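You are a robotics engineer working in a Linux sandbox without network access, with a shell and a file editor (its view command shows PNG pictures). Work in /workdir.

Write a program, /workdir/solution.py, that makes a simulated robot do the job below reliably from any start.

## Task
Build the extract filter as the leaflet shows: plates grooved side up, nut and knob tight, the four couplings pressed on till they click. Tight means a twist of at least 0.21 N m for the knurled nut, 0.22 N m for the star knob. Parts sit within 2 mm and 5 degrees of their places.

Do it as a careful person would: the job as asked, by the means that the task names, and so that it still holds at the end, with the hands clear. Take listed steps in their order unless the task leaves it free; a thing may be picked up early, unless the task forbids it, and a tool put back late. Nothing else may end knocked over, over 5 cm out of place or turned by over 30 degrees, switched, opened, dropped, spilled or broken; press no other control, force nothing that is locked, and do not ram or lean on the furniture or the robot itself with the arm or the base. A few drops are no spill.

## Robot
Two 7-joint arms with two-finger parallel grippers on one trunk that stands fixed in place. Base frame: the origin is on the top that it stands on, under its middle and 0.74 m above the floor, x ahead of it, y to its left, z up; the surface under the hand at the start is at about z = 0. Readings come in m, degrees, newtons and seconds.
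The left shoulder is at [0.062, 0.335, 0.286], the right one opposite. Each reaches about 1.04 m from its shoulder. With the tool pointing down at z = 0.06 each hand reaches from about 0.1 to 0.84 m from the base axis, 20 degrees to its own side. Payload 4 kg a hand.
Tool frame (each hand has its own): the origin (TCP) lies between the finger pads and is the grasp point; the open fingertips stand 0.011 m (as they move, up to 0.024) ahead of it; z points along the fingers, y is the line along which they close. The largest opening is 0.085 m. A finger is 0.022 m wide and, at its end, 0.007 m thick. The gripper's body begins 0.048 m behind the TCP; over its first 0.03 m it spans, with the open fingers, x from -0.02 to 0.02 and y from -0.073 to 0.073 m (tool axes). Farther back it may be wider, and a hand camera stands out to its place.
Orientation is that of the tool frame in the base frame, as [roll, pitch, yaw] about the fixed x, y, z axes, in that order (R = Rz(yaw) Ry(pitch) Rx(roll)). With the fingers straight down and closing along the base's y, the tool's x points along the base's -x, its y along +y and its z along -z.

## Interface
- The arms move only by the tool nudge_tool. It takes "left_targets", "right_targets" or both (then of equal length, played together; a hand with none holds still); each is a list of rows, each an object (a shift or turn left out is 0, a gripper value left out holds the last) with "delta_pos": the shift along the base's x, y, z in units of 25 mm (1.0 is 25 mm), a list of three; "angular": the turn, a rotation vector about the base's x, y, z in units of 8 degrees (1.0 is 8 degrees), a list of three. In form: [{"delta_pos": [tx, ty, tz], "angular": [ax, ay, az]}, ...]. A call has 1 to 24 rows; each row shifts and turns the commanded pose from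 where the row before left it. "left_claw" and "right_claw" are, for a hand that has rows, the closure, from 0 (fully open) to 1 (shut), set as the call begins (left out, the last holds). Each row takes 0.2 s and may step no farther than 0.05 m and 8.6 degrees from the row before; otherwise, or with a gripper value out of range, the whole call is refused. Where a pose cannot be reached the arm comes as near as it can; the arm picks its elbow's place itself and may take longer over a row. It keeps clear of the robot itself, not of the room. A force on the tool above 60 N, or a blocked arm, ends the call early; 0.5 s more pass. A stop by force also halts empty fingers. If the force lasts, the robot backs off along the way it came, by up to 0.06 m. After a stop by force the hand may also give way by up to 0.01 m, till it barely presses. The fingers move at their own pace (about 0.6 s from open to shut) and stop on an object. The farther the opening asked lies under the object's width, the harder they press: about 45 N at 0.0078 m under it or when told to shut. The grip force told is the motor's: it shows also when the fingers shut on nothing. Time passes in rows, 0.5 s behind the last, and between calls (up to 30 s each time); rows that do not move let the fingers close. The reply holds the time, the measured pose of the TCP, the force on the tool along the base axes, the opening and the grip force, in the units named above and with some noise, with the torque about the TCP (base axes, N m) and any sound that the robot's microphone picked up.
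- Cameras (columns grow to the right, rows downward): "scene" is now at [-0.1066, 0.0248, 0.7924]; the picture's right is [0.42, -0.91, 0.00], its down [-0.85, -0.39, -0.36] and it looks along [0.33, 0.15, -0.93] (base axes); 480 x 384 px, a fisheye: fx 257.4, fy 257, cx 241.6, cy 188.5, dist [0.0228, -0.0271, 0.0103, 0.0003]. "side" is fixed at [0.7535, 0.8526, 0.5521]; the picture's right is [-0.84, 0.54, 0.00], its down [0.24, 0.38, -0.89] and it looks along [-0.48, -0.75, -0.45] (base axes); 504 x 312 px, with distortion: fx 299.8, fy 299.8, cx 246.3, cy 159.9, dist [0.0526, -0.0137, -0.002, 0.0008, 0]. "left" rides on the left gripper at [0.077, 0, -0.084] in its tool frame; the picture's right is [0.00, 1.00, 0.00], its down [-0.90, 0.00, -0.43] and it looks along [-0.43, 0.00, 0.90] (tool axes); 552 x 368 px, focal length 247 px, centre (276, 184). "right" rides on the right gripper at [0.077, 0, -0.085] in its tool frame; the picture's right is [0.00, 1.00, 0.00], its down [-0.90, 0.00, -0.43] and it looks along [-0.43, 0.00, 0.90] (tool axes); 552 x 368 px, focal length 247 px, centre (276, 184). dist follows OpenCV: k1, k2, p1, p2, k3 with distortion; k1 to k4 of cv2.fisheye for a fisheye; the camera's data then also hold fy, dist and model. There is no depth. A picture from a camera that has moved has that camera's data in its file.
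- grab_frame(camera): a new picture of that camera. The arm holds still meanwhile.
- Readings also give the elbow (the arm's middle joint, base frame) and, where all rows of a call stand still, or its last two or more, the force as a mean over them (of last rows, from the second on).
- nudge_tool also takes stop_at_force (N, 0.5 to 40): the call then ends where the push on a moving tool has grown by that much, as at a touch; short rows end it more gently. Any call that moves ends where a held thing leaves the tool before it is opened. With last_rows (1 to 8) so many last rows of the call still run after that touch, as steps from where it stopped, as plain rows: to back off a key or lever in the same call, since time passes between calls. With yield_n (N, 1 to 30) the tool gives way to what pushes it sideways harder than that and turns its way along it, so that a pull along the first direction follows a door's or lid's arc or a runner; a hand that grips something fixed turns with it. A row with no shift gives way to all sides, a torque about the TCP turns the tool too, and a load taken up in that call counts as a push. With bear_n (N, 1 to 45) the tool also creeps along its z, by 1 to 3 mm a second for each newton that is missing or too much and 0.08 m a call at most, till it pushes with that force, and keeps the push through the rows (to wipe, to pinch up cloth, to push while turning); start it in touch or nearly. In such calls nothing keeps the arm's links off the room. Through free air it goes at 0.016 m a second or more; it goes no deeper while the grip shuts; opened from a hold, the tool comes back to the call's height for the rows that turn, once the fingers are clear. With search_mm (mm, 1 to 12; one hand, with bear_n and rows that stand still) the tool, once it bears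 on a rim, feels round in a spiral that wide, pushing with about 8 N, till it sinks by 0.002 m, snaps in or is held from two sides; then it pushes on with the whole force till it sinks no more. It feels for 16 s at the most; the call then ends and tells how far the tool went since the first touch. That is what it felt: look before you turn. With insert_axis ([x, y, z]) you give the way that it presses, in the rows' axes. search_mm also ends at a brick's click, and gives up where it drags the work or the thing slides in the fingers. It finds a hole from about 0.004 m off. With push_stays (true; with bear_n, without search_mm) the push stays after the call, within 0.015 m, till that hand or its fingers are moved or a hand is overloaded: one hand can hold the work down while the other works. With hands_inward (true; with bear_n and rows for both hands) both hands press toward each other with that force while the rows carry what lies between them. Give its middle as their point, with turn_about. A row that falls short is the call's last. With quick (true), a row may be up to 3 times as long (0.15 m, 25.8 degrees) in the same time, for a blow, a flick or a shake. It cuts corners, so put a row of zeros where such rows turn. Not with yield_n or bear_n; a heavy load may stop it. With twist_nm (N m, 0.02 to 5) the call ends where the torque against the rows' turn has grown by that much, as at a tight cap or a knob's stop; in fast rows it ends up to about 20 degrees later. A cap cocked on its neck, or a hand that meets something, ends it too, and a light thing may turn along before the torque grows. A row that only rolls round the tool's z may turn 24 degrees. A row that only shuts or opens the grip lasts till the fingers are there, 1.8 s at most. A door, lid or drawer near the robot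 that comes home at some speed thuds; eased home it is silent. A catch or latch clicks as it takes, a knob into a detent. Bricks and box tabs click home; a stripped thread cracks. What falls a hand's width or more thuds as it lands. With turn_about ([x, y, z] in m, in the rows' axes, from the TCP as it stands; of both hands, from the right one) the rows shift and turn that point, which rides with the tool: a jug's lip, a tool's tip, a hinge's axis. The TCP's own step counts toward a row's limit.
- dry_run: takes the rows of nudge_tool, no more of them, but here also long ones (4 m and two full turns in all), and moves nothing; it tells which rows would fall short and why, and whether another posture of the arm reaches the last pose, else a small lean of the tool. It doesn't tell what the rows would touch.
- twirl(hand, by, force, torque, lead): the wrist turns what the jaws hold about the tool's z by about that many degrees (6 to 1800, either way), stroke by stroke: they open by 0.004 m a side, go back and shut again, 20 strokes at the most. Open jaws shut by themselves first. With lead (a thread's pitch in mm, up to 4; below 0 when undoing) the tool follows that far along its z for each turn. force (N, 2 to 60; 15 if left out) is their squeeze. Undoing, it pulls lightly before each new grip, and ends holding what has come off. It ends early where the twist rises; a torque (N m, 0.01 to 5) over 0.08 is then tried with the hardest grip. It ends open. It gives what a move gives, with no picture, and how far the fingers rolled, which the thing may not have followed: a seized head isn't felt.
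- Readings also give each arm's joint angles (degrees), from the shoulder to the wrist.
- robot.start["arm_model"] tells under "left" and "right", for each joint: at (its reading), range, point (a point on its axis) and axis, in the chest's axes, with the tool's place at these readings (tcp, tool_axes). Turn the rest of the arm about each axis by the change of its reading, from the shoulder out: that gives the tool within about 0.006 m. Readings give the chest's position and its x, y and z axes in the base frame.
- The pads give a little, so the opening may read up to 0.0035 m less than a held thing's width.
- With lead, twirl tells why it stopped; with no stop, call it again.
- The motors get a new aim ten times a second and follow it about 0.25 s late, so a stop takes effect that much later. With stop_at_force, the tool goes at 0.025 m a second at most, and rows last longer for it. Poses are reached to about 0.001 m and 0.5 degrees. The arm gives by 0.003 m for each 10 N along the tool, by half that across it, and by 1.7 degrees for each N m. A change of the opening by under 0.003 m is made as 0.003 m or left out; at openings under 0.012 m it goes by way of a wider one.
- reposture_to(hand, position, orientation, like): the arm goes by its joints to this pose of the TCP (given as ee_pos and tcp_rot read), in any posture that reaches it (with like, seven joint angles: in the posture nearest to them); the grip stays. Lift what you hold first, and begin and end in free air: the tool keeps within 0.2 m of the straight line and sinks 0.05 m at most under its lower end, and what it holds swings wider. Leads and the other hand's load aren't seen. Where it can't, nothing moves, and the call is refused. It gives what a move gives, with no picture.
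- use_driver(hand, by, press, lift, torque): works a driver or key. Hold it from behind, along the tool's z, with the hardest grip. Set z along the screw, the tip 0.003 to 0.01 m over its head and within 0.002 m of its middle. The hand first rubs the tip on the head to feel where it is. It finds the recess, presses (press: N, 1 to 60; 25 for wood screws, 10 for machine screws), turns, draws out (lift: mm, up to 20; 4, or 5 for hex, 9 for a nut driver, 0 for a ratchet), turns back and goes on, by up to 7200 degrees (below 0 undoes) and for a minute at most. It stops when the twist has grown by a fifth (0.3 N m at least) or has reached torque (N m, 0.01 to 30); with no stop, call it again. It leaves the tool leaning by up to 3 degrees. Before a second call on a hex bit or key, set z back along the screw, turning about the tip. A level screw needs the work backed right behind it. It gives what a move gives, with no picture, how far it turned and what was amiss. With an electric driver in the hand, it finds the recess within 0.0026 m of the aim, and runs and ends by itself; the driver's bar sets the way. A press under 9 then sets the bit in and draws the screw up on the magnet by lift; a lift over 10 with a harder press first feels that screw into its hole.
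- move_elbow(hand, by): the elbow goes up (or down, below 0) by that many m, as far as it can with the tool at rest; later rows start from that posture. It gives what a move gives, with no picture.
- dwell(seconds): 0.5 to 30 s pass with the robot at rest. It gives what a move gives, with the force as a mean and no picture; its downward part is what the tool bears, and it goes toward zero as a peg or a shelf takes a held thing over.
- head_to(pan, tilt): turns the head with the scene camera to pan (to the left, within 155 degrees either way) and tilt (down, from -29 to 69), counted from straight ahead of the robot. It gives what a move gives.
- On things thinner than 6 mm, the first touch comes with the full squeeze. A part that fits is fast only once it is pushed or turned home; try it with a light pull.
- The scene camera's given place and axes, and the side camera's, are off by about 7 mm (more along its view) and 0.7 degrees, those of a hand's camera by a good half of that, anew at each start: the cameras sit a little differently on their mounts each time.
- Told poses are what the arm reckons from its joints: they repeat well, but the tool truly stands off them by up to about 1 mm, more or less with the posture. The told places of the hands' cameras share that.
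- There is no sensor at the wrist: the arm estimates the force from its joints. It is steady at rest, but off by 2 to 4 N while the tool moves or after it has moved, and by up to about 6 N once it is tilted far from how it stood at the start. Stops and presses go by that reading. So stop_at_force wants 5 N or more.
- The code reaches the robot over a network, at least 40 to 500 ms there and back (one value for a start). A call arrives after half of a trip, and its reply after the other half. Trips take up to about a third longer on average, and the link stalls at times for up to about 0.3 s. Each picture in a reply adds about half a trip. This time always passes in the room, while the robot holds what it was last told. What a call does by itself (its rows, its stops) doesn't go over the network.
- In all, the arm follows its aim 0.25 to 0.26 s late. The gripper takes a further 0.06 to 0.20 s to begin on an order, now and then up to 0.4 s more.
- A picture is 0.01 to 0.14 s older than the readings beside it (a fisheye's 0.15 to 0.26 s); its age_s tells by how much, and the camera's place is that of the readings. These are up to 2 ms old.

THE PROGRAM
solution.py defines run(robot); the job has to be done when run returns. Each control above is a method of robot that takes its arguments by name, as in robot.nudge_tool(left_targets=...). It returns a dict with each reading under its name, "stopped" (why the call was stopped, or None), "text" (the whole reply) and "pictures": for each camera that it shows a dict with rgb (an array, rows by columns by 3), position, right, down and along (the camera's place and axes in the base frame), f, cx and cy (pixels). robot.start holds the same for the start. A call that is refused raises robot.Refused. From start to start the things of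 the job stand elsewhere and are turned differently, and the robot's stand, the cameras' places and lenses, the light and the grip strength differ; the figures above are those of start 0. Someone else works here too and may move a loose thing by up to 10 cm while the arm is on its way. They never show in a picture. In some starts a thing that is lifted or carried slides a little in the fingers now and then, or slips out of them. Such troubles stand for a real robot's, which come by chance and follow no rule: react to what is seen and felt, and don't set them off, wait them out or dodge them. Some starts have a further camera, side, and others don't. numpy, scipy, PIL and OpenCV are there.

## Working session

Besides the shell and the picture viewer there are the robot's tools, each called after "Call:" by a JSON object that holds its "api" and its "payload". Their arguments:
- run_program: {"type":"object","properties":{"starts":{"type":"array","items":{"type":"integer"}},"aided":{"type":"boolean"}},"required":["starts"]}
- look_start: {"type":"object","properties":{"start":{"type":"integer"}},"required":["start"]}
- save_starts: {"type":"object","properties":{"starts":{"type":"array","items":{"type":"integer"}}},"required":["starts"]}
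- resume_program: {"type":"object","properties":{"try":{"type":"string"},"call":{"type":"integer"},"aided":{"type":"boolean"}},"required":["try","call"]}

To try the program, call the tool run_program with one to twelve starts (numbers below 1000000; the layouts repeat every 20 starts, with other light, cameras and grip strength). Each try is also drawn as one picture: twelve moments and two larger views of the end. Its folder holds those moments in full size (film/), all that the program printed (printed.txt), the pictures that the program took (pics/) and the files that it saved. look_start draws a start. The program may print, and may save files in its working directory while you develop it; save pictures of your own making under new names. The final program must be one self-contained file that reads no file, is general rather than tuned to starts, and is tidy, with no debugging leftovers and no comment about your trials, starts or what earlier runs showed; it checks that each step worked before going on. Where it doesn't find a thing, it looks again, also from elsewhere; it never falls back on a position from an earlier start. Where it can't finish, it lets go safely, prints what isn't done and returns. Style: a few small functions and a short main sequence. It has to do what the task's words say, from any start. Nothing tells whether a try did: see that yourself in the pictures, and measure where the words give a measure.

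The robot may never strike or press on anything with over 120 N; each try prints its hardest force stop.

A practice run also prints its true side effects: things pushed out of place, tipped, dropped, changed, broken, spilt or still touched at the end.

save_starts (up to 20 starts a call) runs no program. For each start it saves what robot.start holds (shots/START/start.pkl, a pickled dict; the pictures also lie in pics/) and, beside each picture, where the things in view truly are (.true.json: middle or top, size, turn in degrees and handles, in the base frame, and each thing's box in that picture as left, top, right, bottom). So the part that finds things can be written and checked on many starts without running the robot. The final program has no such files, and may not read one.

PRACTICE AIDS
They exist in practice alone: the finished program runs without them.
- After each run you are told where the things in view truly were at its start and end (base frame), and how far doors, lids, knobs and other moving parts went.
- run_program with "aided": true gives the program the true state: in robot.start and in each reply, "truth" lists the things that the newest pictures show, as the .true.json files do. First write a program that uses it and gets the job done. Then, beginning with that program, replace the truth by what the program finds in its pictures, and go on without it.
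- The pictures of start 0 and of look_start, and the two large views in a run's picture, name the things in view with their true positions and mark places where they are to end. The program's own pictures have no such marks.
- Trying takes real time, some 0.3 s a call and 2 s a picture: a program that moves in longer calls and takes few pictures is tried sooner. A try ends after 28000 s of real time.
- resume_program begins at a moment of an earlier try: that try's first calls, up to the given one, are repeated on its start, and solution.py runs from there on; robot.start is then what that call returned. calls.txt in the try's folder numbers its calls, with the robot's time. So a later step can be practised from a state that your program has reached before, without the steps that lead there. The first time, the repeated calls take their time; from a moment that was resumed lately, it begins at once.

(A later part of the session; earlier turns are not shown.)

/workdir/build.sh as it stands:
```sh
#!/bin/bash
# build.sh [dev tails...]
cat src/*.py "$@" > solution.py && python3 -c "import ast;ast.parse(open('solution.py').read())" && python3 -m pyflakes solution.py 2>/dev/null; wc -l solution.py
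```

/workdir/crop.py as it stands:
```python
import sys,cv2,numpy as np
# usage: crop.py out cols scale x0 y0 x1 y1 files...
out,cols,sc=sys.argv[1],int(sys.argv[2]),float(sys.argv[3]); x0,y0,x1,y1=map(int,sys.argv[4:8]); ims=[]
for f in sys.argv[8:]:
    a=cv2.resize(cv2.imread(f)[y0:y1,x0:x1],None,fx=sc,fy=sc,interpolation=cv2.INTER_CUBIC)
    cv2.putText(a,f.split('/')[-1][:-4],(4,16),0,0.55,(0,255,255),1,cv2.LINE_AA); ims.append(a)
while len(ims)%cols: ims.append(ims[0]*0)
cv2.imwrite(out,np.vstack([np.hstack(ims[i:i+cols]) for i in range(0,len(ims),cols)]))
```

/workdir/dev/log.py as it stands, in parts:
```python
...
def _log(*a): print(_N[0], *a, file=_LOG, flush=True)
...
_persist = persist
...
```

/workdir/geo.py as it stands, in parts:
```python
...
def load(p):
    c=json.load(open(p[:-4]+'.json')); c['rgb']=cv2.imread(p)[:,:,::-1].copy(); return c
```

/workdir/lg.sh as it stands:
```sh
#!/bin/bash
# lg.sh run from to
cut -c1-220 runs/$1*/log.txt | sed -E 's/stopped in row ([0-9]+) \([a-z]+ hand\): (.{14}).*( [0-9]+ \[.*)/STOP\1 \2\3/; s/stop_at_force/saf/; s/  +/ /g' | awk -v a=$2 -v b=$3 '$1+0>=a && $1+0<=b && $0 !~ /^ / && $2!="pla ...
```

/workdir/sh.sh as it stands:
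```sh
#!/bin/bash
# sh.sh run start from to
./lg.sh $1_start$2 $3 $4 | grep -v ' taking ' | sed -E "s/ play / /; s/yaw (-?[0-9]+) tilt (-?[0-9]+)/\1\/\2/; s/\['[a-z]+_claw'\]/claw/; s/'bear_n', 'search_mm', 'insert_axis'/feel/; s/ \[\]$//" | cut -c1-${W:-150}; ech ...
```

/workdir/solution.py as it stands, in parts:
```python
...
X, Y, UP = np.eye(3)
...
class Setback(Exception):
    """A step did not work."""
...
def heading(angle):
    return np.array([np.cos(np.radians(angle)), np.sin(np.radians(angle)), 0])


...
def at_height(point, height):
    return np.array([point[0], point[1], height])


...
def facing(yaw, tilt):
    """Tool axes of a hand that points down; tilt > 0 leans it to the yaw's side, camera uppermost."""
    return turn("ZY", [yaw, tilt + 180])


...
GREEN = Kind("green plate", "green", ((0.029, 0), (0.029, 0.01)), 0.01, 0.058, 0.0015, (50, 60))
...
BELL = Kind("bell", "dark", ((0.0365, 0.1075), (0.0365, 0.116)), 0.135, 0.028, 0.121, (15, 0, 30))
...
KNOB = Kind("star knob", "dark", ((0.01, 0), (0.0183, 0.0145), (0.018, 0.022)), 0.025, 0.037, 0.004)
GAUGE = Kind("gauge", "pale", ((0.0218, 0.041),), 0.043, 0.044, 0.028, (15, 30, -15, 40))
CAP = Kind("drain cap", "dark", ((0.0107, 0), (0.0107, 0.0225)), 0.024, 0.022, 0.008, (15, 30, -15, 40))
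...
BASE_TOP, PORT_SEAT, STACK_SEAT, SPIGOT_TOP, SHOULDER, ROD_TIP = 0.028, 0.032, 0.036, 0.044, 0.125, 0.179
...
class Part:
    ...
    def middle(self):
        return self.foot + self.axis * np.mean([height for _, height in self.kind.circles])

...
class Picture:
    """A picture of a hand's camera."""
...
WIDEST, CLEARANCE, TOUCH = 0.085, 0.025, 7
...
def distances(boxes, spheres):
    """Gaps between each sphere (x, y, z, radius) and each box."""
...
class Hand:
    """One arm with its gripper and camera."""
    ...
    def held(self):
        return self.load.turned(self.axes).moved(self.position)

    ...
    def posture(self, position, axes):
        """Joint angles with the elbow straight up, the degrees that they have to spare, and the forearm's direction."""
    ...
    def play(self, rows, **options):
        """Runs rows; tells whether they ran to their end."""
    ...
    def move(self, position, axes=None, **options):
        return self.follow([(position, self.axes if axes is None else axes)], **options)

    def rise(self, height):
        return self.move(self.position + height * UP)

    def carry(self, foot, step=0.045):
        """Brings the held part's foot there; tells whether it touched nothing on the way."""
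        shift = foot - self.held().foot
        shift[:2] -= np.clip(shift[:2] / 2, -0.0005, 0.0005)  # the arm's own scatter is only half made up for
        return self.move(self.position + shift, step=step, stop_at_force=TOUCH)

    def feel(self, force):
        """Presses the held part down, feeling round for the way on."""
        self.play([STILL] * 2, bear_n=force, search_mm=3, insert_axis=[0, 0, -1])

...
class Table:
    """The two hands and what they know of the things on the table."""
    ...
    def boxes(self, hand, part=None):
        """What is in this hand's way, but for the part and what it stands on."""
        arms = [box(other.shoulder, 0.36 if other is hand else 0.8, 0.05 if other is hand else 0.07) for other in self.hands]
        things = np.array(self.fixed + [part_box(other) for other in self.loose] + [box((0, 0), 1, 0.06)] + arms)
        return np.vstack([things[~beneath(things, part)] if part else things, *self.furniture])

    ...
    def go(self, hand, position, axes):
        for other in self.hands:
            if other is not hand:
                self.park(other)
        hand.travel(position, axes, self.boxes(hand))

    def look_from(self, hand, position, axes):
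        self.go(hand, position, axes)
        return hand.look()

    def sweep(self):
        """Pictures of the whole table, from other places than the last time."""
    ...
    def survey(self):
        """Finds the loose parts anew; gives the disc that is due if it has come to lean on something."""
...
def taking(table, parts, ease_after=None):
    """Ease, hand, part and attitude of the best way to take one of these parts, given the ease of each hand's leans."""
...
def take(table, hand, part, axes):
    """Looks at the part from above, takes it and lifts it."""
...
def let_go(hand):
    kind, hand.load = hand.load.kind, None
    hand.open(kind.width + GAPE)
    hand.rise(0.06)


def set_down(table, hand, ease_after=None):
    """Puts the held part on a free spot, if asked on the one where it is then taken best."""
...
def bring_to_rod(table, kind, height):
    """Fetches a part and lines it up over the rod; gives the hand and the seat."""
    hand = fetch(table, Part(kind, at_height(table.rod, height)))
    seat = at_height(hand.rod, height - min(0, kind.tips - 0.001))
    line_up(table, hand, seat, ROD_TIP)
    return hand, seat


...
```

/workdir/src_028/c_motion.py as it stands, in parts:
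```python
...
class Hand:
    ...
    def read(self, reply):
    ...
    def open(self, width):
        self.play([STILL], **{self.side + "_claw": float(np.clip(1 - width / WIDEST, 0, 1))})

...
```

View /workdir/tmp/v.png

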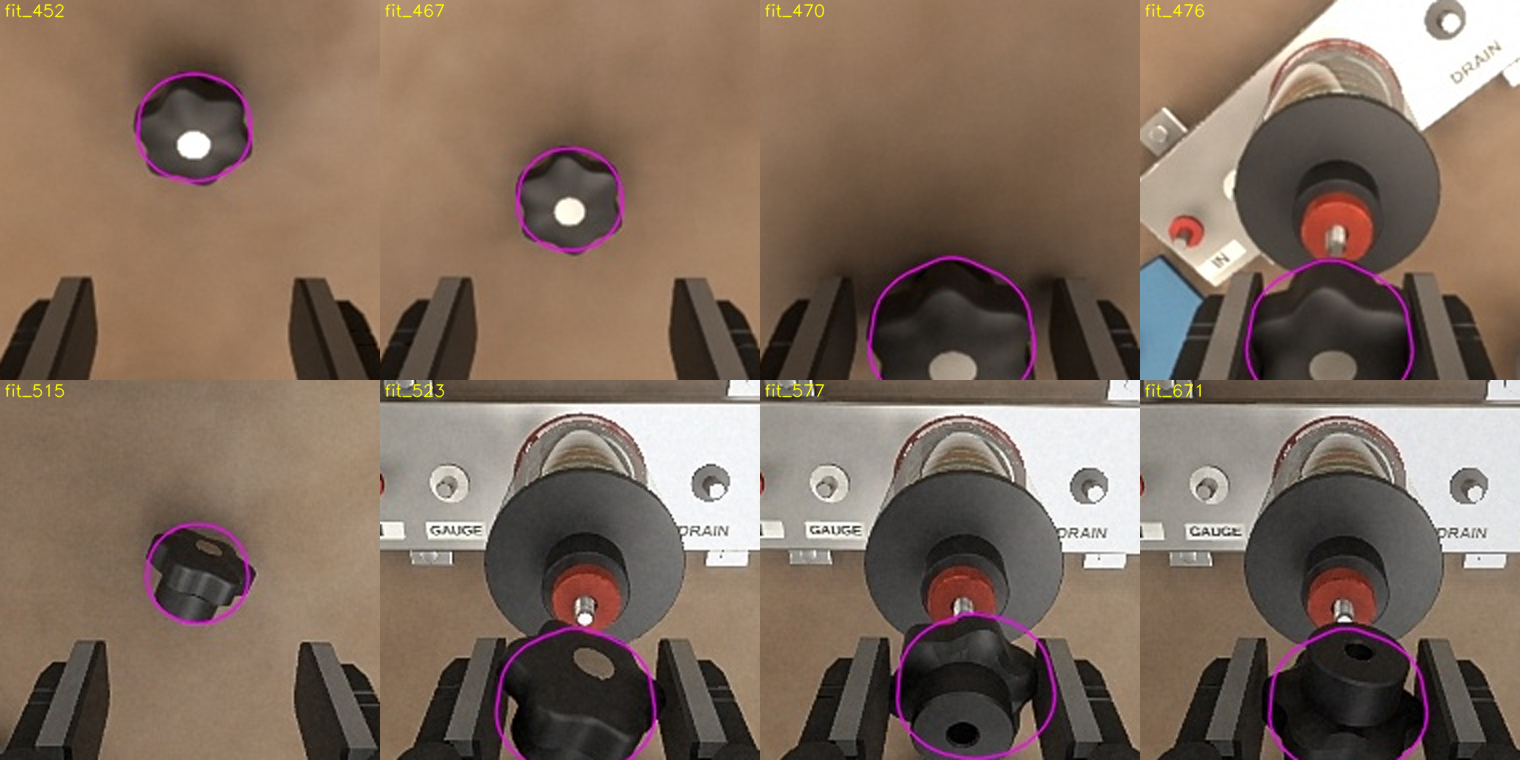

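```bash
cd /workdir; cat > kn.py <<'E'
import sys,glob,re
for d in sorted(glob.glob('runs/%s_start*'%sys.argv[1])):
    L=open(d+'/log.txt').read().split('\n')
    rods={m.group(1)[0]:m.group(2) for l in L for m in [re.search(r'sight_rod (\w+) (\[.*\])',l)] if m}
    for i,l in enumerate(L):
        if 'fit line_up '+sys.argv[2] in l:
            j=i+1
            while j<len(L) and 'twirl' not in L[j] and '!!!' not in L[j]: j+=1
            p=[x for x in L[i:j] if ' play ' in x]
            a=p[-1].split()
            m=re.search(r'play (\w) \S+ (\[.*?\]) yaw (\S+) tilt (\S+) F (\[.*?\]) op (\S+) (\S+) foot (\[.*?\])',p[-1])
            m0=re.search(r'op (\S+)',p[0])
            import numpy as np
            f=lambda s:np.array(s.strip('[]').replace(',',' ').split(),float)
            if not m: print(d[-3:],'?'); continue
            e=(f(m.group(8))-f(rods[m.group(1)]))*1000
            print(d[-3:],m.group(1),'yaw',m.group(3),l[l.index('shift mm')+9:],'| n',len(p),'err',e[:2].round(1),'z',f(m.group(8))[2],'Fz',f(m.group(5))[2],'op',m0.group(1),m.group(6),'|',L[j][L[j].index(' '):][:28])
E
python3 kn.py 031 star; python3 kn.py 025 star
```

```text
100 r yaw -179 [-0.2  0.7  0.1] match 0.46 | n 2 err [-1.6  0.1] z 0.1766 Fz 1.9 op 0.0374 0.0348 |  twirl 860.0 None [0.29, 0.1
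101 l yaw -179 [ 1.7  0.7 -1.2] match 0.25 | n 2 err [-1.3  0. ] z 0.1771 Fz 2.7 op 0.0343 0.0343 |  twirl 1000.0 None [0.2899, 
102 r yaw -109 [ 2.  -1.1  0.2] match 0.33 | n 2 err [-0.2  0.2] z 0.1771 Fz 0.5 op 0.0396 0.0396 |  twirl 960.0 None [0.2897, 0
103 l yaw -259 [ 1.  -1.8 -1.4] match 0.25 | n 2 err [-0.7  0.6] z 0.1769 Fz 2.1 op 0.0347 0.0344 |  twirl 830.0 None [0.2394, 0
104 r yaw -60 [-1.2  1.3 -1.4] match 0.31 | n 2 err [ 0.5 -1.1] z 0.1768 Fz -1.3 op 0.0343 0.0343 |  twirl 980.0 None [0.2896, 0
105 l yaw -180 [ 0.2 -0.9 -0.2] match 0.38 | n 2 err [-0.1 -0.2] z 0.1759 Fz -0.6 op 0.0392 0.0392 |  twirl 1000.0 None [0.2903, 
106 r yaw -219 [ 0.4  0.4 -0. ] match 0.42 | n 2 err [-0.5  1. ] z 0.178 Fz 2.5 op 0.0364 0.0354 |  twirl 130.0 the grip shut o
106 l yaw -180 [-0.8  2.7  0.5] match 0.31 | n 3 err [ 0.1 -0.7] z 0.1794 Fz 10.4 op 0.0415 0.0415 |  twirl 280.0 the grip shut o
106 l yaw -180 [ 2.2 -1.5 -1.7] match 0.31 | n 3 err [ 0.3 -0.2] z 0.1792 Fz 9.5 op 0.0388 0.0388 |  twirl 280.0 the grip shut o
106 l yaw -179 [-0.8 -0.2  0.7] match 0.25 | n 4 err [-1.6 -2. ] z 0.1794 Fz 8.1 op 0.0415 0.0411 |  twirl 210.0 the grip shut o
107 r yaw -180 [ 0.7 -0.  -0.5] match 0.31 | n 2 err [-0.2  0.6] z 0.1769 Fz -1.5 op 0.0395 0.0393 |  twirl 890.0 None [0.2911, 0
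108 r yaw -200 [ 0.8 -0.4 -0.7] match 0.29 | n 2 err [0.  0.2] z 0.1781 Fz 0.0 op 0.0348 0.0344 |  twirl 870.0 None [0.2898, 0
109 r yaw -179 [ 0.5 -0.7 -0.4] match 0.38 | n 2 err [ 0.1 -0.5] z 0.1769 Fz -2.9 op 0.0389 0.0389 |  twirl 860.0 None [0.2904, 0
110 l yaw -179 [ 0.5  0.5 -0.4] match 0.38 | n 2 err [0.3 0.2] z 0.1766 Fz 0.0 op 0.0397 0.0397 |  twirl 930.0 None [0.2914, 0
111 r yaw -180 [ 0.5 -1.1 -0.3] match 0.27 | n 2 err [0.2 0. ] z 0.1775 Fz 1.4 op 0.0349 0.0349 |  twirl 890.0 None [0.2902, 0
t23 l yaw -180 [-1.1 -0.3  0.8] match 0.27 | n 2 err [-0.9 -0.2] z 0.1764 Fz -1.7 op 0.0395 0.0395 |  twirl 910.0 None [0.2404, 0
t24 r yaw -180 [ 0.9 -1.1 -0.8] match 0.29 | n 2 err [-0.4  0.2] z 0.1769 Fz 1.0 op 0.0344 0.0344 |  twirl 860.0 None [0.2901, 0
t28 r yaw -219 [ 1.1  0.  -0.6] match 0.33 | n 2 err [-0.4  0. ] z 0.1772 Fz 1.4 op 0.0391 0.0384 |  twirl 850.0 None [0.2891, 0
t30 l yaw -180 [ 1.1 -0.3 -0.8] match 0.38 | n 2 err [0.  0.5] z 0.1777 Fz 0.4 op 0.0345 0.0345 |  twirl 1000.0 None [0.29, 0.
t32 r yaw -160 [ 1.1 -1.1 -0.5] match 0.33 | n 2 err [0.  0.3] z 0.1778 Fz -1.5 op 0.0365 0.0348 |  twirl 930.0 None [0.2898, -
t33 r yaw -179 [ 0.4  0.7 -0.3] match 0.42 | n 2 err [0.2 0.3] z 0.1768 Fz 0.4 op 0.0372 0.0368 |  twirl 840.0 None [0.2401, 0
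t34 r yaw -180 [ 0.4  0.  -0.4] match 0.29 | n 2 err [-0.2 -0.4] z 0.1769 Fz -2.7 op 0.0388 0.0388 |  twirl 870.0 None [0.2399, -
t35 r yaw -170 [ 1.  -0.1 -0.8] match 0.35 | n 2 err [0.4 0.1] z 0.1772 Fz 0.3 op 0.0376 0.0376 |  twirl 840.0 None [0.2902, -
t36 l yaw -249 [-0.1 -0.9 -0.6] match 0.38 | n 2 err [-0.3  0. ] z 0.1762 Fz -0.9 op 0.0348 0.0348 |  twirl 930.0 None [0.2907, 0
t38 l yaw -200 [ 0.5  0.5 -0.2] match 0.44 | n 2 err [ 0.7 -0.3] z 0.1767 Fz 1.9 op 0.0387 0.0387 |  twirl 990.0 None [0.2404, 0
```

```bash
cd /workdir; grep -E '^(46[0-9]|47[0-9]|50[0-9]|53[0-9]|54[0-9]|56[0-9]) (taking|fit|!!!|gather)|^   (gauge)' runs/031_start107/log.txt | cut -c1-170 | head -40; d=runs/031_start107; ls $d/fit_4[67]* $d/fit_5[0-4]*
```

```text
   gauge [ 0.5335  0.3721 -0.    ] 0 1.00 
   gauge [ 0.5379  0.3679 -0.    ] 0 1.00 
   gauge [ 0.5375  0.3682 -0.    ] 0 1.00 
462 taking 9.7 left gauge [ 0.5375  0.3682 -0.    ] yaw -89 tilt 15
473 fit take gauge [ 0.5382  0.3681 -0.    ] shift mm [ 0.7 -0.1  0. ] match 1.00
476 fit is_there gauge [ 0.5382  0.3681 -0.    ] shift mm [0. 0. 0.] match 0.00
476 !!! Setback: the gauge has moved
503 gather 
   gauge [ 0.1664 -0.5648  0.    ] 0 0.62
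503 taking -61.9 left gauge [ 0.1664 -0.5648  0.    ] yaw 90 tilt 39
503 taking -49.1 left gauge [ 0.1664 -0.5648  0.    ] yaw 90 tilt 59
503 !!! Setback: the gauge is out of reach
536 gather 
   gauge [ 0.508   0.2626 -0.    ] 0 0.85
536 taking 9.5 left gauge [ 0.508   0.2626 -0.    ] yaw 80 tilt 15
541 fit take gauge [ 0.5133  0.2699 -0.    ] shift mm [5.2 7.3 0. ] match 0.00
541 fit is_there gauge [0.5127 0.2683 0.002 ] shift mm [4.7 5.7 2. ] match 0.00
541 !!! Setback: the gauge is not where it was
567 gather 
   gauge [ 0.4651 -0.5911 -0.    ] 0 0.81
567 taking -107.5 right gauge [ 0.4651 -0.5911 -0.    ] yaw 90 tilt 39
567 taking -94.9 right gauge [ 0.4651 -0.5911 -0.    ] yaw 90 tilt 59
567 !!! Setback: the gauge is out of reach
   gauge [ 0.5086  0.2628 -0.    ] 0 0.83
   gauge [ 0.4671 -0.5925 -0.    ] 0 0.60
   gauge [ 0.5078  0.2624 -0.    ] 0 0.83
   gauge [ 0.1675 -0.5673 -0.    ] 0 0.66
runs/031_start107/fit_473.jpg
runs/031_start107/fit_476.jpg
runs/031_start107/fit_541.jpg
```

View /workdir/runs/031_start107/film.png

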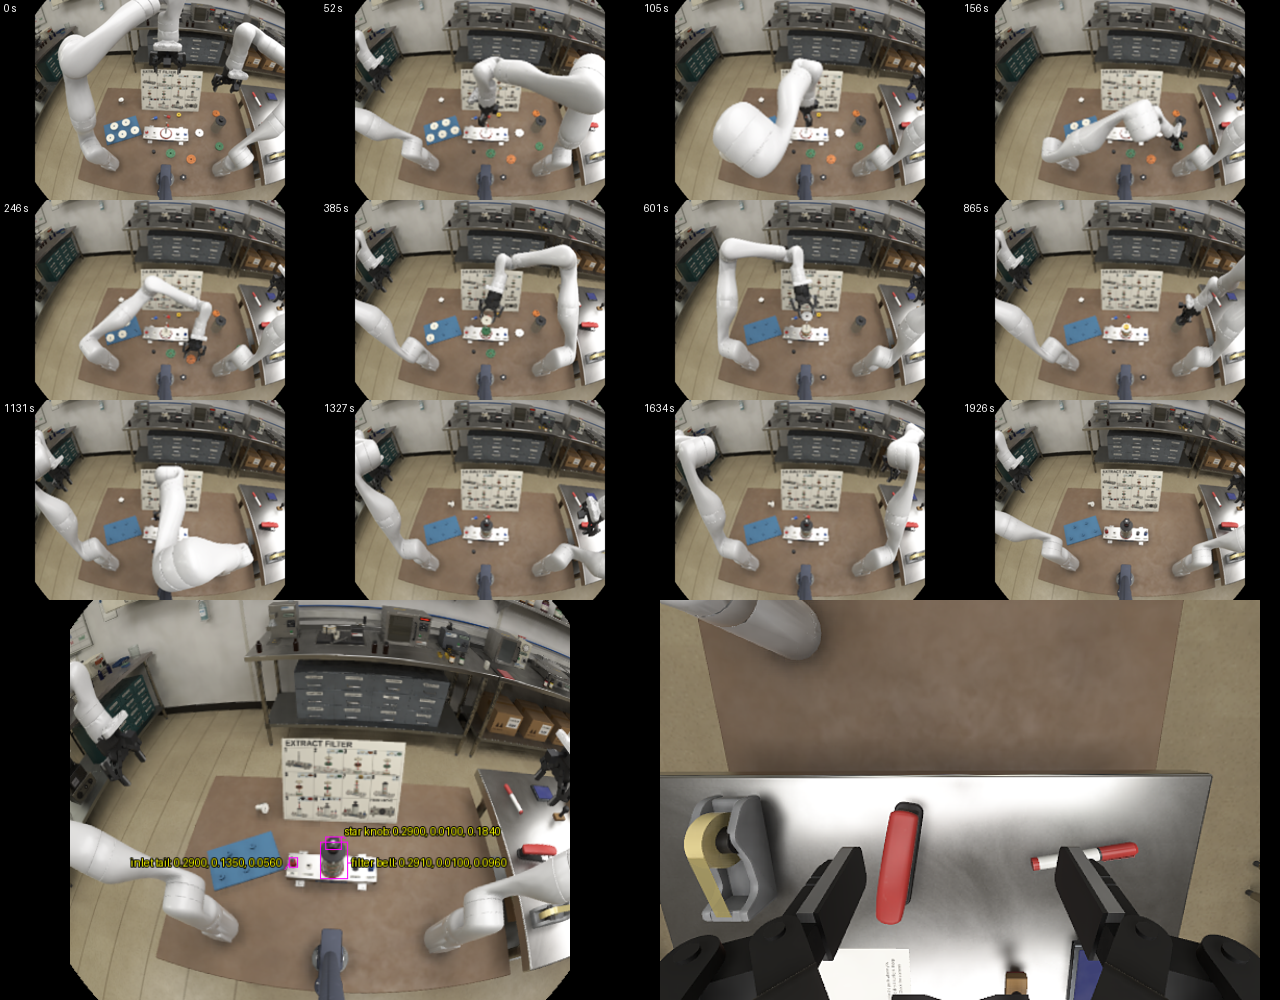

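```bash
cd /workdir; d=runs/031_start107; python3 crop.py tmp/v.png 3 0.9 0 0 552 368 $d/fit_473.jpg $d/fit_476.jpg $d/fit_541.jpg; W=170 ./sh.sh 031 107 472 478
```

```text
472 l 1283.1 [0.5374 0.372 0.1218] -90/14 F [-1.9, 1.9, 1.3] op 0.0559 0.1 11
472 travel [ 10.6 35.3 9.8 96.5 11.8 49.9 -100.1] [ 4. 35. 0. 96. 19. 51. -107.]
473 fit take gauge [ 0.5382 0.3681 -0. ] shift mm [ 0.7 -0.1 0. ] match 1.00
474 l 1285.5 [0.5383 0.3739 0.0828] -89/15 F [-1.7, 0.5, 2.0] op 0.0559 0.1 1 ['saf']
475 l 1287.3 [0.5387 0.3726 0.0522] -90/15 F [-2.5, 1.5, 0.6] op 0.0559 0.0 1 ['saf']
476 fit is_there gauge [ 0.5382 0.3681 -0. ] shift mm [0. 0. 0.] match 0.00
476 !!! Setback: the gauge has moved
477 l 1288.4 [0.5385 0.3726 0.052 ] -90/15 F [-2.3, 1.4, 0.7] op 0.0681 0.1 1 claw
478 l 1292.2 [0.5384 0.3728 0.1327] -90/15 F [-1.4, 2.9, 1.5] op 0.0681 0.1 2 ['saf']
```

View /workdir/tmp/v.png

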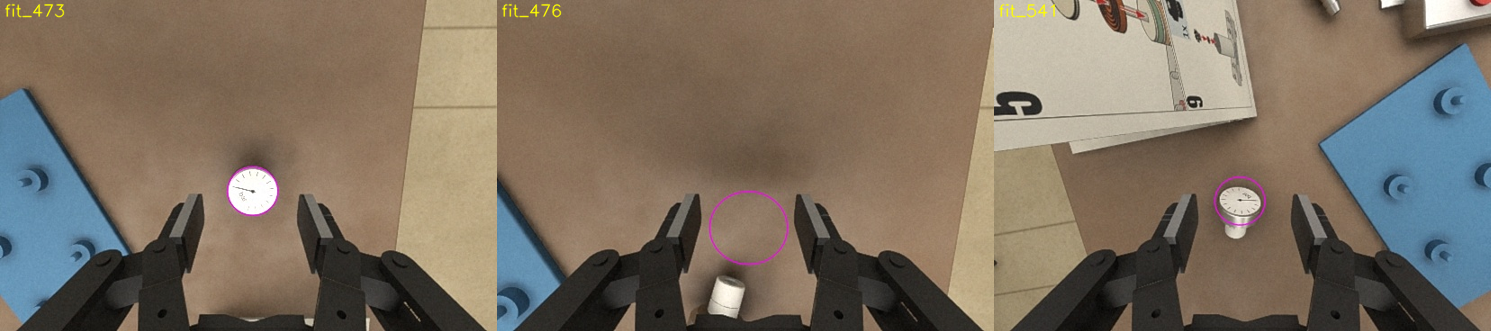

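```bash
cd /workdir; cat dev/drop.py; diff src/a_head.py tmp/a_head_fallen.py; cat tmp/rp.py; cat tmp/fake.py | head -70
```

```text
_STEP = [None]; _DONE = set(); _TRUTH = {}; _rng = np.random.default_rng(5); _D = open('drops.txt', 'w')
def _d(*a): print(_N[0], *a, file=_D, flush=True)
_travel = Hand.travel
def _dtravel(self, position, axes, boxes):
    if self.load and _STEP[0] is not None and _STEP[0] not in _DONE and self.load.kind.name in _KINDS:
        _DONE.add(_STEP[0]); rows = self.rows(self.route(position, axes, boxes, 0)); kind = self.load.kind
        k = int(_rng.integers(0, max(1, min(_KMAX, int(len(rows) * .7) - 3))))
        if k: self.play(rows[:k])
        h = self.held().foot; self.load = None
        self.play(rows[k:k + 3], **{self.side + '_claw': 1 - (kind.width + .006) / WIDEST})
        self.open(kind.width - .01); _d('DROP', kind.name, h.round(3)); _TRUTH['wait'] = kind.name
        raise Setback('test drop ' + kind.name)
    return _travel(self, position, axes, boxes)
Hand.travel = _dtravel
_KINDS = set(KINDS) - {STRAY_PAD.name}
_persist2 = persist
def persist(table, step, *a):
    _STEP[0] = len(table.to_do) if a else None
    if not _DONE: _G['_rng'] = np.random.default_rng(int(abs(table.hands[0].position[0]) * 1e4) + (int(table.rod[0] * 1e5) if table.rod is not None else 0))
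    n = _N[0]; ok = _persist(table, step, *a)
    if a: _d('STEP', a[0].name, 'ok' if ok else 'FAILED', 'calls', _N[0] - n)
    return ok or bool(a)
def _look(self):
    r = self.robot.grab_frame(camera=self.side)
    def walk(t):
        if isinstance(t, dict):
            if 'name' in t and 'centre' in t: _TRUTH.setdefault('now', {})[(t['name'], tuple(t['centre']))] = t
            else: walk(list(t.values()))
        elif isinstance(t, (list, tuple)):
            for x in t: walk(x)
    walk(r.get('truth'))
    return Picture(r['pictures'][self.side], self)
Hand.look = _look
_survey = Table.survey
def _dsurvey(self):
    _TRUTH['now'] = {}; res = _survey(self); res and _d('  LEANING', res.foot.round(3), round(np.degrees(np.arccos(res.axis[2])))); now = _TRUTH['now']; old = _TRUTH.setdefault('old', set())
    for key, th in now.items():
        if all(k[0] != key[0] or np.linalg.norm(np.subtract(k[1], key[1])) > .004 for k in old) and np.linalg.norm(np.subtract(key[1], self.rod)[:2]) > .003:
            near = [p for p in self.loose if np.linalg.norm((p.middle() - key[1])[:2]) < .03]
            _d('  MOVED', key[0], key[1], 'tilt', th.get('tilt'), th.get('foot_top_z'), '=>', [(p.kind.name, round(1000 * np.linalg.norm((p.middle() - key[1])[:2])), round(p.match, 2)) for p in near])
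    old |= set(now)
    return res
Table.survey = _dsurvey
_gb = Table.get_bearings
def _dgb(self):
    _gb(self); _TRUTH['old'] = set(_TRUTH.get('now', {}))
Table.get_bearings = _dgb
_QUIET = True
66c66
<     yaws: tuple = tuple(range(-180, 180, 10))                       # likewise, from the way its axis points
---
>     yaws: tuple = tuple(range(-180, 180, 10))                       # likewise, from its axis if it lies
74c74
< STRAY_PAD = replace(PAD, name="stray filter pad", tips=0, leans=(0, 15, -15, 30), tilts=(0, 15, -15, 30))
---
> STRAY_PAD = replace(PAD, name="stray filter pad", tips=0.0005, leans=(0,), tilts=(0,))  # off its peg
86a87,90
> FALLEN = {  # what shows of parts that lie anyhow, and where they are then taken
>     NUT: replace(NUT, tips=0.007), WASHER: replace(WASHER, tips=0.004), KNOB: replace(KNOB, tips=0.018),
>     BELL: replace(BELL, circles=BELL.circles + ((0.014, 0.135),), tips=0.128), CAP: replace(CAP, tips=0.012),
>     GAUGE: replace(GAUGE, colour="grey", circles=((0.011, 0), (0.02, 0.026)) + GAUGE.circles, tips=0.034)}
101d104
< POSTS = np.array([[0, 0], [0.06, 0.33], [0.06, -0.33]])  # where the robot's head and arms stand on the table
120c123
<         return self.axis[2] > 0.99
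---
>         return self.axis[2] > 0.7
import sys,glob,re,pickle,os; sys.path.insert(0,'.')
from geo import load
for f in sorted(glob.glob('src/*.py')): exec(open(f).read())
np.set_printoptions(suppress=True,precision=4,linewidth=200)
class H: pass
def open_run(name):
    d=glob.glob('runs/%s'%name)[0]; log=open(d+'/log.txt').read(); hands={}; P={}
    for side in ('left','right'):
        h=hands[side]=H(); h.side=side; h.mount=np.zeros(6)
        m=re.findall(r'calibrate %s \[(.*?)\] \[(.*?)\]'%side,log)
        if m: h.mount=np.r_[np.array(m[-1][0].split(),float)/1000,np.radians(np.array(m[-1][1].split(),float))]
        fs=[f for f in sorted(glob.glob(d+'/pics/*_%s.png'%side)) if '/000_' not in f]
        own={int(os.path.basename(f).split('_')[0]):Picture(load(f),h) for f in fs}; P.update(own)
        h.table_colour=table_colour([own[k] for k in sorted(own)[:3]])
    grabs=[int(l.split()[0]) for l in open(d+'/calls.txt') if 'grab_frame' in l]
    P=dict(zip(grabs[-len(P):],[P[k] for k in sorted(P)]))
    class Near(dict):
        def __missing__(s,n): return s[max(k for k in s if k<=n)]
    return Near(P),log
def draw(p,parts,im=None):
    im=p.rgb[:,:,::-1].copy() if im is None else im
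    for q in parts: cv2.polylines(im,[(p.outline(q)*16).astype('i4')],True,(255,0,255),1,cv2.LINE_AA,4)
    return im
COL={'table':(60,80,110),'brass':(0,255,255),'green':(0,200,0),'orange':(0,140,255),'red':(0,0,255),'tray':(160,110,0),'blue':(255,0,0),'pale':(255,255,255),'dark':(90,0,90)}
def classes(p):
    im=np.zeros_like(p.rgb)
    for k,c in COL.items(): im[p.score(k)>0]=c
    return im
# kinematic smoke test of the built solution.py (vision stubbed after the stock-taking)
import os,sys,traceback
exec(open('tmp/pl.py').read().split("if __name__")[0])
st=int(sys.argv[1]); t0,P=table_of(st,'022')
os.chdir('tmp'); exec(open('../solution.py').read())
class R:
    class Refused(Exception): pass
    def __init__(s):
        s.start=pickle.load(open('../shots/%d/start.pkl'%(st%20),'rb')); s.r={k:v for k,v in s.start.items() if k!='pictures'}; s.n=0; s.r['time_s']=0
    def set(s,side,p,ax):
        s.r[side+'_ee_pos']=list(p); s.r[side+'_tcp_rot']=list(Rotation.from_matrix(ax).as_euler('xyz',degrees=True)); s.r[side+'_joint angles']=list(s.H[side].posture(p,ax)[0])
    def nudge_tool(s,**k):
        side='left' if 'left_targets' in k else 'right'; p=np.array(s.r[side+'_ee_pos']); ax=turn('xyz',s.r[side+'_tcp_rot']); s.n+=1
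        assert 0<len(k[side+'_targets'])<=24; import json; json.dumps(k)
        for row in k[side+'_targets']:
            d,a=np.array(row['delta_pos'])*.025,np.array(row.get('angular',[0,0,0]))*8; assert np.linalg.norm(d)<=.05 and np.linalg.norm(a)<=8.6
            p=p+d; ax=Rotation.from_rotvec(a,degrees=True).as_matrix()@ax
        s.set(side,p,ax); h=s.H[side]
        if side+'_claw' in k: s.r[side+'_opening']=.085*(1-k[side+'_claw'])
        if h.load: s.r[side+'_opening']=h.load.kind.width
        elif side+'_claw' in k and s.next: s.r[side+'_opening']=s.next; s.next=None
        s.r[side+'_finger_force']=5
        return dict(s.r,stopped=None,heard='snap' if s.r[side+'_opening']==0 and s.n%7==0 else '')
    def twirl(s,**k): return dict(s.r,stopped='twist',**{'fingers rolled':900})
    def reposture_to(s,hand,position,orientation,like): s.set(hand,np.array(position),turn('xyz',orientation)); return dict(s.r,stopped=None)
r=R(); r.next=None; t=Table(r); r.H={h.side:h for h in t.hands}
K={k.name:k for k in KIT}
t.rod,t.along,t.furniture,t.fixed=t0.rod,t0.along,t0.furniture,t0.fixed; t.loose=[Part(K[p.kind.name],p.foot,p.axis) for p in t0.loose]
for h,g in zip(t.hands,t0.hands): h.rod,h.rod_axes=t.rod,g.rod_axes
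Hand.look=lambda h:None; fit=lambda pic,p,*a,**k:replace(p,match=1); laid_out=lambda pic,k,m:[replace(p,kind=k) for p in t.loose if p.kind.name==k.name][0]
def is_there(pic,p): r.next=p.kind.width; return True
make_room(t)
while t.to_do: STEPS[t.to_do[0]](t,t.to_do[0]); t.to_do.pop(0)
clear_hands(t); print(st,'ok',r.n,'calls',open('log.txt').read().count('LOGERR'),'log errors')
```

```bash
cd /workdir; cat > dev/exp32.py <<'E'
import pickle
_TR = {}
def _look(self):
    r = self.robot.grab_frame(camera=self.side); found = []
    def walk(t):
        if isinstance(t, dict):
            if 'name' in t and 'centre' in t: found.append(t)
            else: walk(list(t.values()))
        elif isinstance(t, (list, tuple)):
            for x in t: walk(x)
    walk(r.get('truth')); _TR[_N[0]] = found
    return Picture(r['pictures'][self.side], self)
Hand.look = _look
def _roll(hand, deg, **k):
    n = int(np.ceil(abs(deg) / 23)); return hand.play([{'angular': list(hand.axes[:, 2] * deg / n / 8)}] * n, **k)
def _main(robot):
    table = Table(robot); _persist(table, Table.get_bearings); out = open('exp.txt', 'w'); rng = np.random.default_rng(int(table.rod[0] * 1e6))
    def say(*a): print(*a, file=out, flush=True)
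    try:
        hand, seat = bring_to_rod(table, KNOB, ROD_TIP - 0.002)
        _roll(hand, -130 - hand.joints[6] * hand.signs[6]); ax = hand.axes.copy()
        def st(): return '(%.1f %.1f %.1f F%.0f)' % (*((hand.held().foot - at_height(seat, 0)) * 1000), hand.force[2])
        for off, search in ((0, 0), (1, 0), (1.5, 1), (2, 0), (2.5, 1), (0, 1)):
            d = heading(rng.uniform(0, 360)) * off / 1000; s = 'off %.1f op %.1f' % (off, hand.opening * 1000)
            for h in (0.19, 0.186, 0.183): hand.move(at_height(seat + d, h) - ax @ hand.load.foot, ax)
            hand.carry(at_height(seat + d, 0.172), 0.001); s += ' touch' + st()
            if search: hand.feel(8); s += ' feel' + st(); _log(hand.reply['text'][:400].replace('\n', ' '))
            total = 0
            for k in range(4):
                _roll(hand, 60, bear_n=6); total += 60; s += ' | %d' % total + st(); z = hand.position.copy(); f = hand.force[2]
                hand.move(z + 0.005 * UP, step=0.001, stop_at_force=12); s += ' pull' + st(); fast = hand.force[2] < f - 11
                hand.move(z)
                if fast: break
            _roll(hand, -total - 30); ok = hand.move(hand.position + 0.012 * UP, step=0.002, stop_at_force=12)
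            say(s, 'FAST' if fast else 'loose', 'off again' if ok else 'STUCK')
            if not ok:
                _roll(hand, -20)
                if not hand.move(hand.position + 0.012 * UP, step=0.002, stop_at_force=12): raise Setback('stuck')
        hand.rise(.04); set_down(table, hand)
    except Setback as e:
        say('SETBACK', e)
        for h in table.hands: h.load = None
        _persist(table, clear_hands); table.survey()
    cases = []
    for kind, name in ((KNOB, 'star knob'), (CAP, 'drain cap'), (GAUGE, 'pressure gauge'), (GREEN, 'outlet plate'), (BELL, 'filter bell')):
        try:
            parts = [p for p in table.loose if p.kind is kind]; a = 55 if kind is GREEN else 40
            ease, hand, part, axes = taking(table, parts, lambda h, lean: 20 * (lean == a) + 1)
            take(table, hand, part, axes)
            spots = np.array([[x, y, 0, 0] for x in np.arange(0.2, 0.46, 0.04) for y in np.arange(-0.4, 0.41, 0.04)])
            room = distances(table.boxes(hand), spots).min(axis=1) + 0.1 * hand.mirror * spots[:, 1]; place = spots[room.argmax(), :3]
            high = 0.05 if kind is BELL else rng.uniform(0.05, 0.09)
            ax = max((facing(y, -45) for y in range(0, 360, 20)), key=lambda x: min(8, hand.ease(place + high * UP, x, .06, table.boxes(hand))) + rng.random())
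            table.go(hand, place + high * UP - ax @ hand.load.middle() * [1, 1, 0], ax); let_go(hand); hand.open(WIDEST); hand.rise(.1)
            n0 = _N[0]; table.sweep(); n1 = _N[0]
            seen = [t for n in _TR if n > n0 for t in _TR[n] if t['name'] == name]
            if not seen: say(name, 'not seen'); continue
            t = min(seen, key=lambda t: np.linalg.norm(np.array(t['centre']) - place)); at = at_height(t['centre'], 0.02)
            say(name, t['centre'], 'tilt', t.get('tilt'), t.get('foot_top_z'))
            table.loose.append(Part(replace(kind, circles=((0.07 if kind is BELL else .025, 0),), height=0.073 if kind is BELL else .04), at_height(at, 0)))
            views = [(at + (0.11 if kind is BELL else 0.08) * UP, facing(yaw, 15)) for yaw in range(0, 360, 60)]
            hand = max(table.hands, key=lambda h: sum(h.ease(*v, WIDEST, table.boxes(h)) > 0 for v in views) + .1 * h.mirror * at[1])
            for v in sorted(views, key=lambda v: hand.posture(*v)[0][6]):
                if hand.ease(*v, WIDEST, table.boxes(hand)) > 0: table.look_from(hand, *v)
            cases.append((kind.name, t, [n for n in _TR if n0 < n <= n1], [n for n in _TR if n > n1], [(p.kind.name, p.foot, p.axis) for p in table.loose[:-1]]))
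            pickle.dump((cases, table.rod, table.along, table.fixed, table.furniture), open('cases.pkl', 'wb'))
        except (Setback, robot.Refused) as e:
            say('SETBACK', name, e); _persist(table, clear_hands)
    _persist(table, clear_hands)
_run = _main
E
./build.sh dev/log.py dev/exp32.py; python3 -m pyflakes solution.py | head
```

```text
1260 solution.py
python3.13: No module named pyflakes
```

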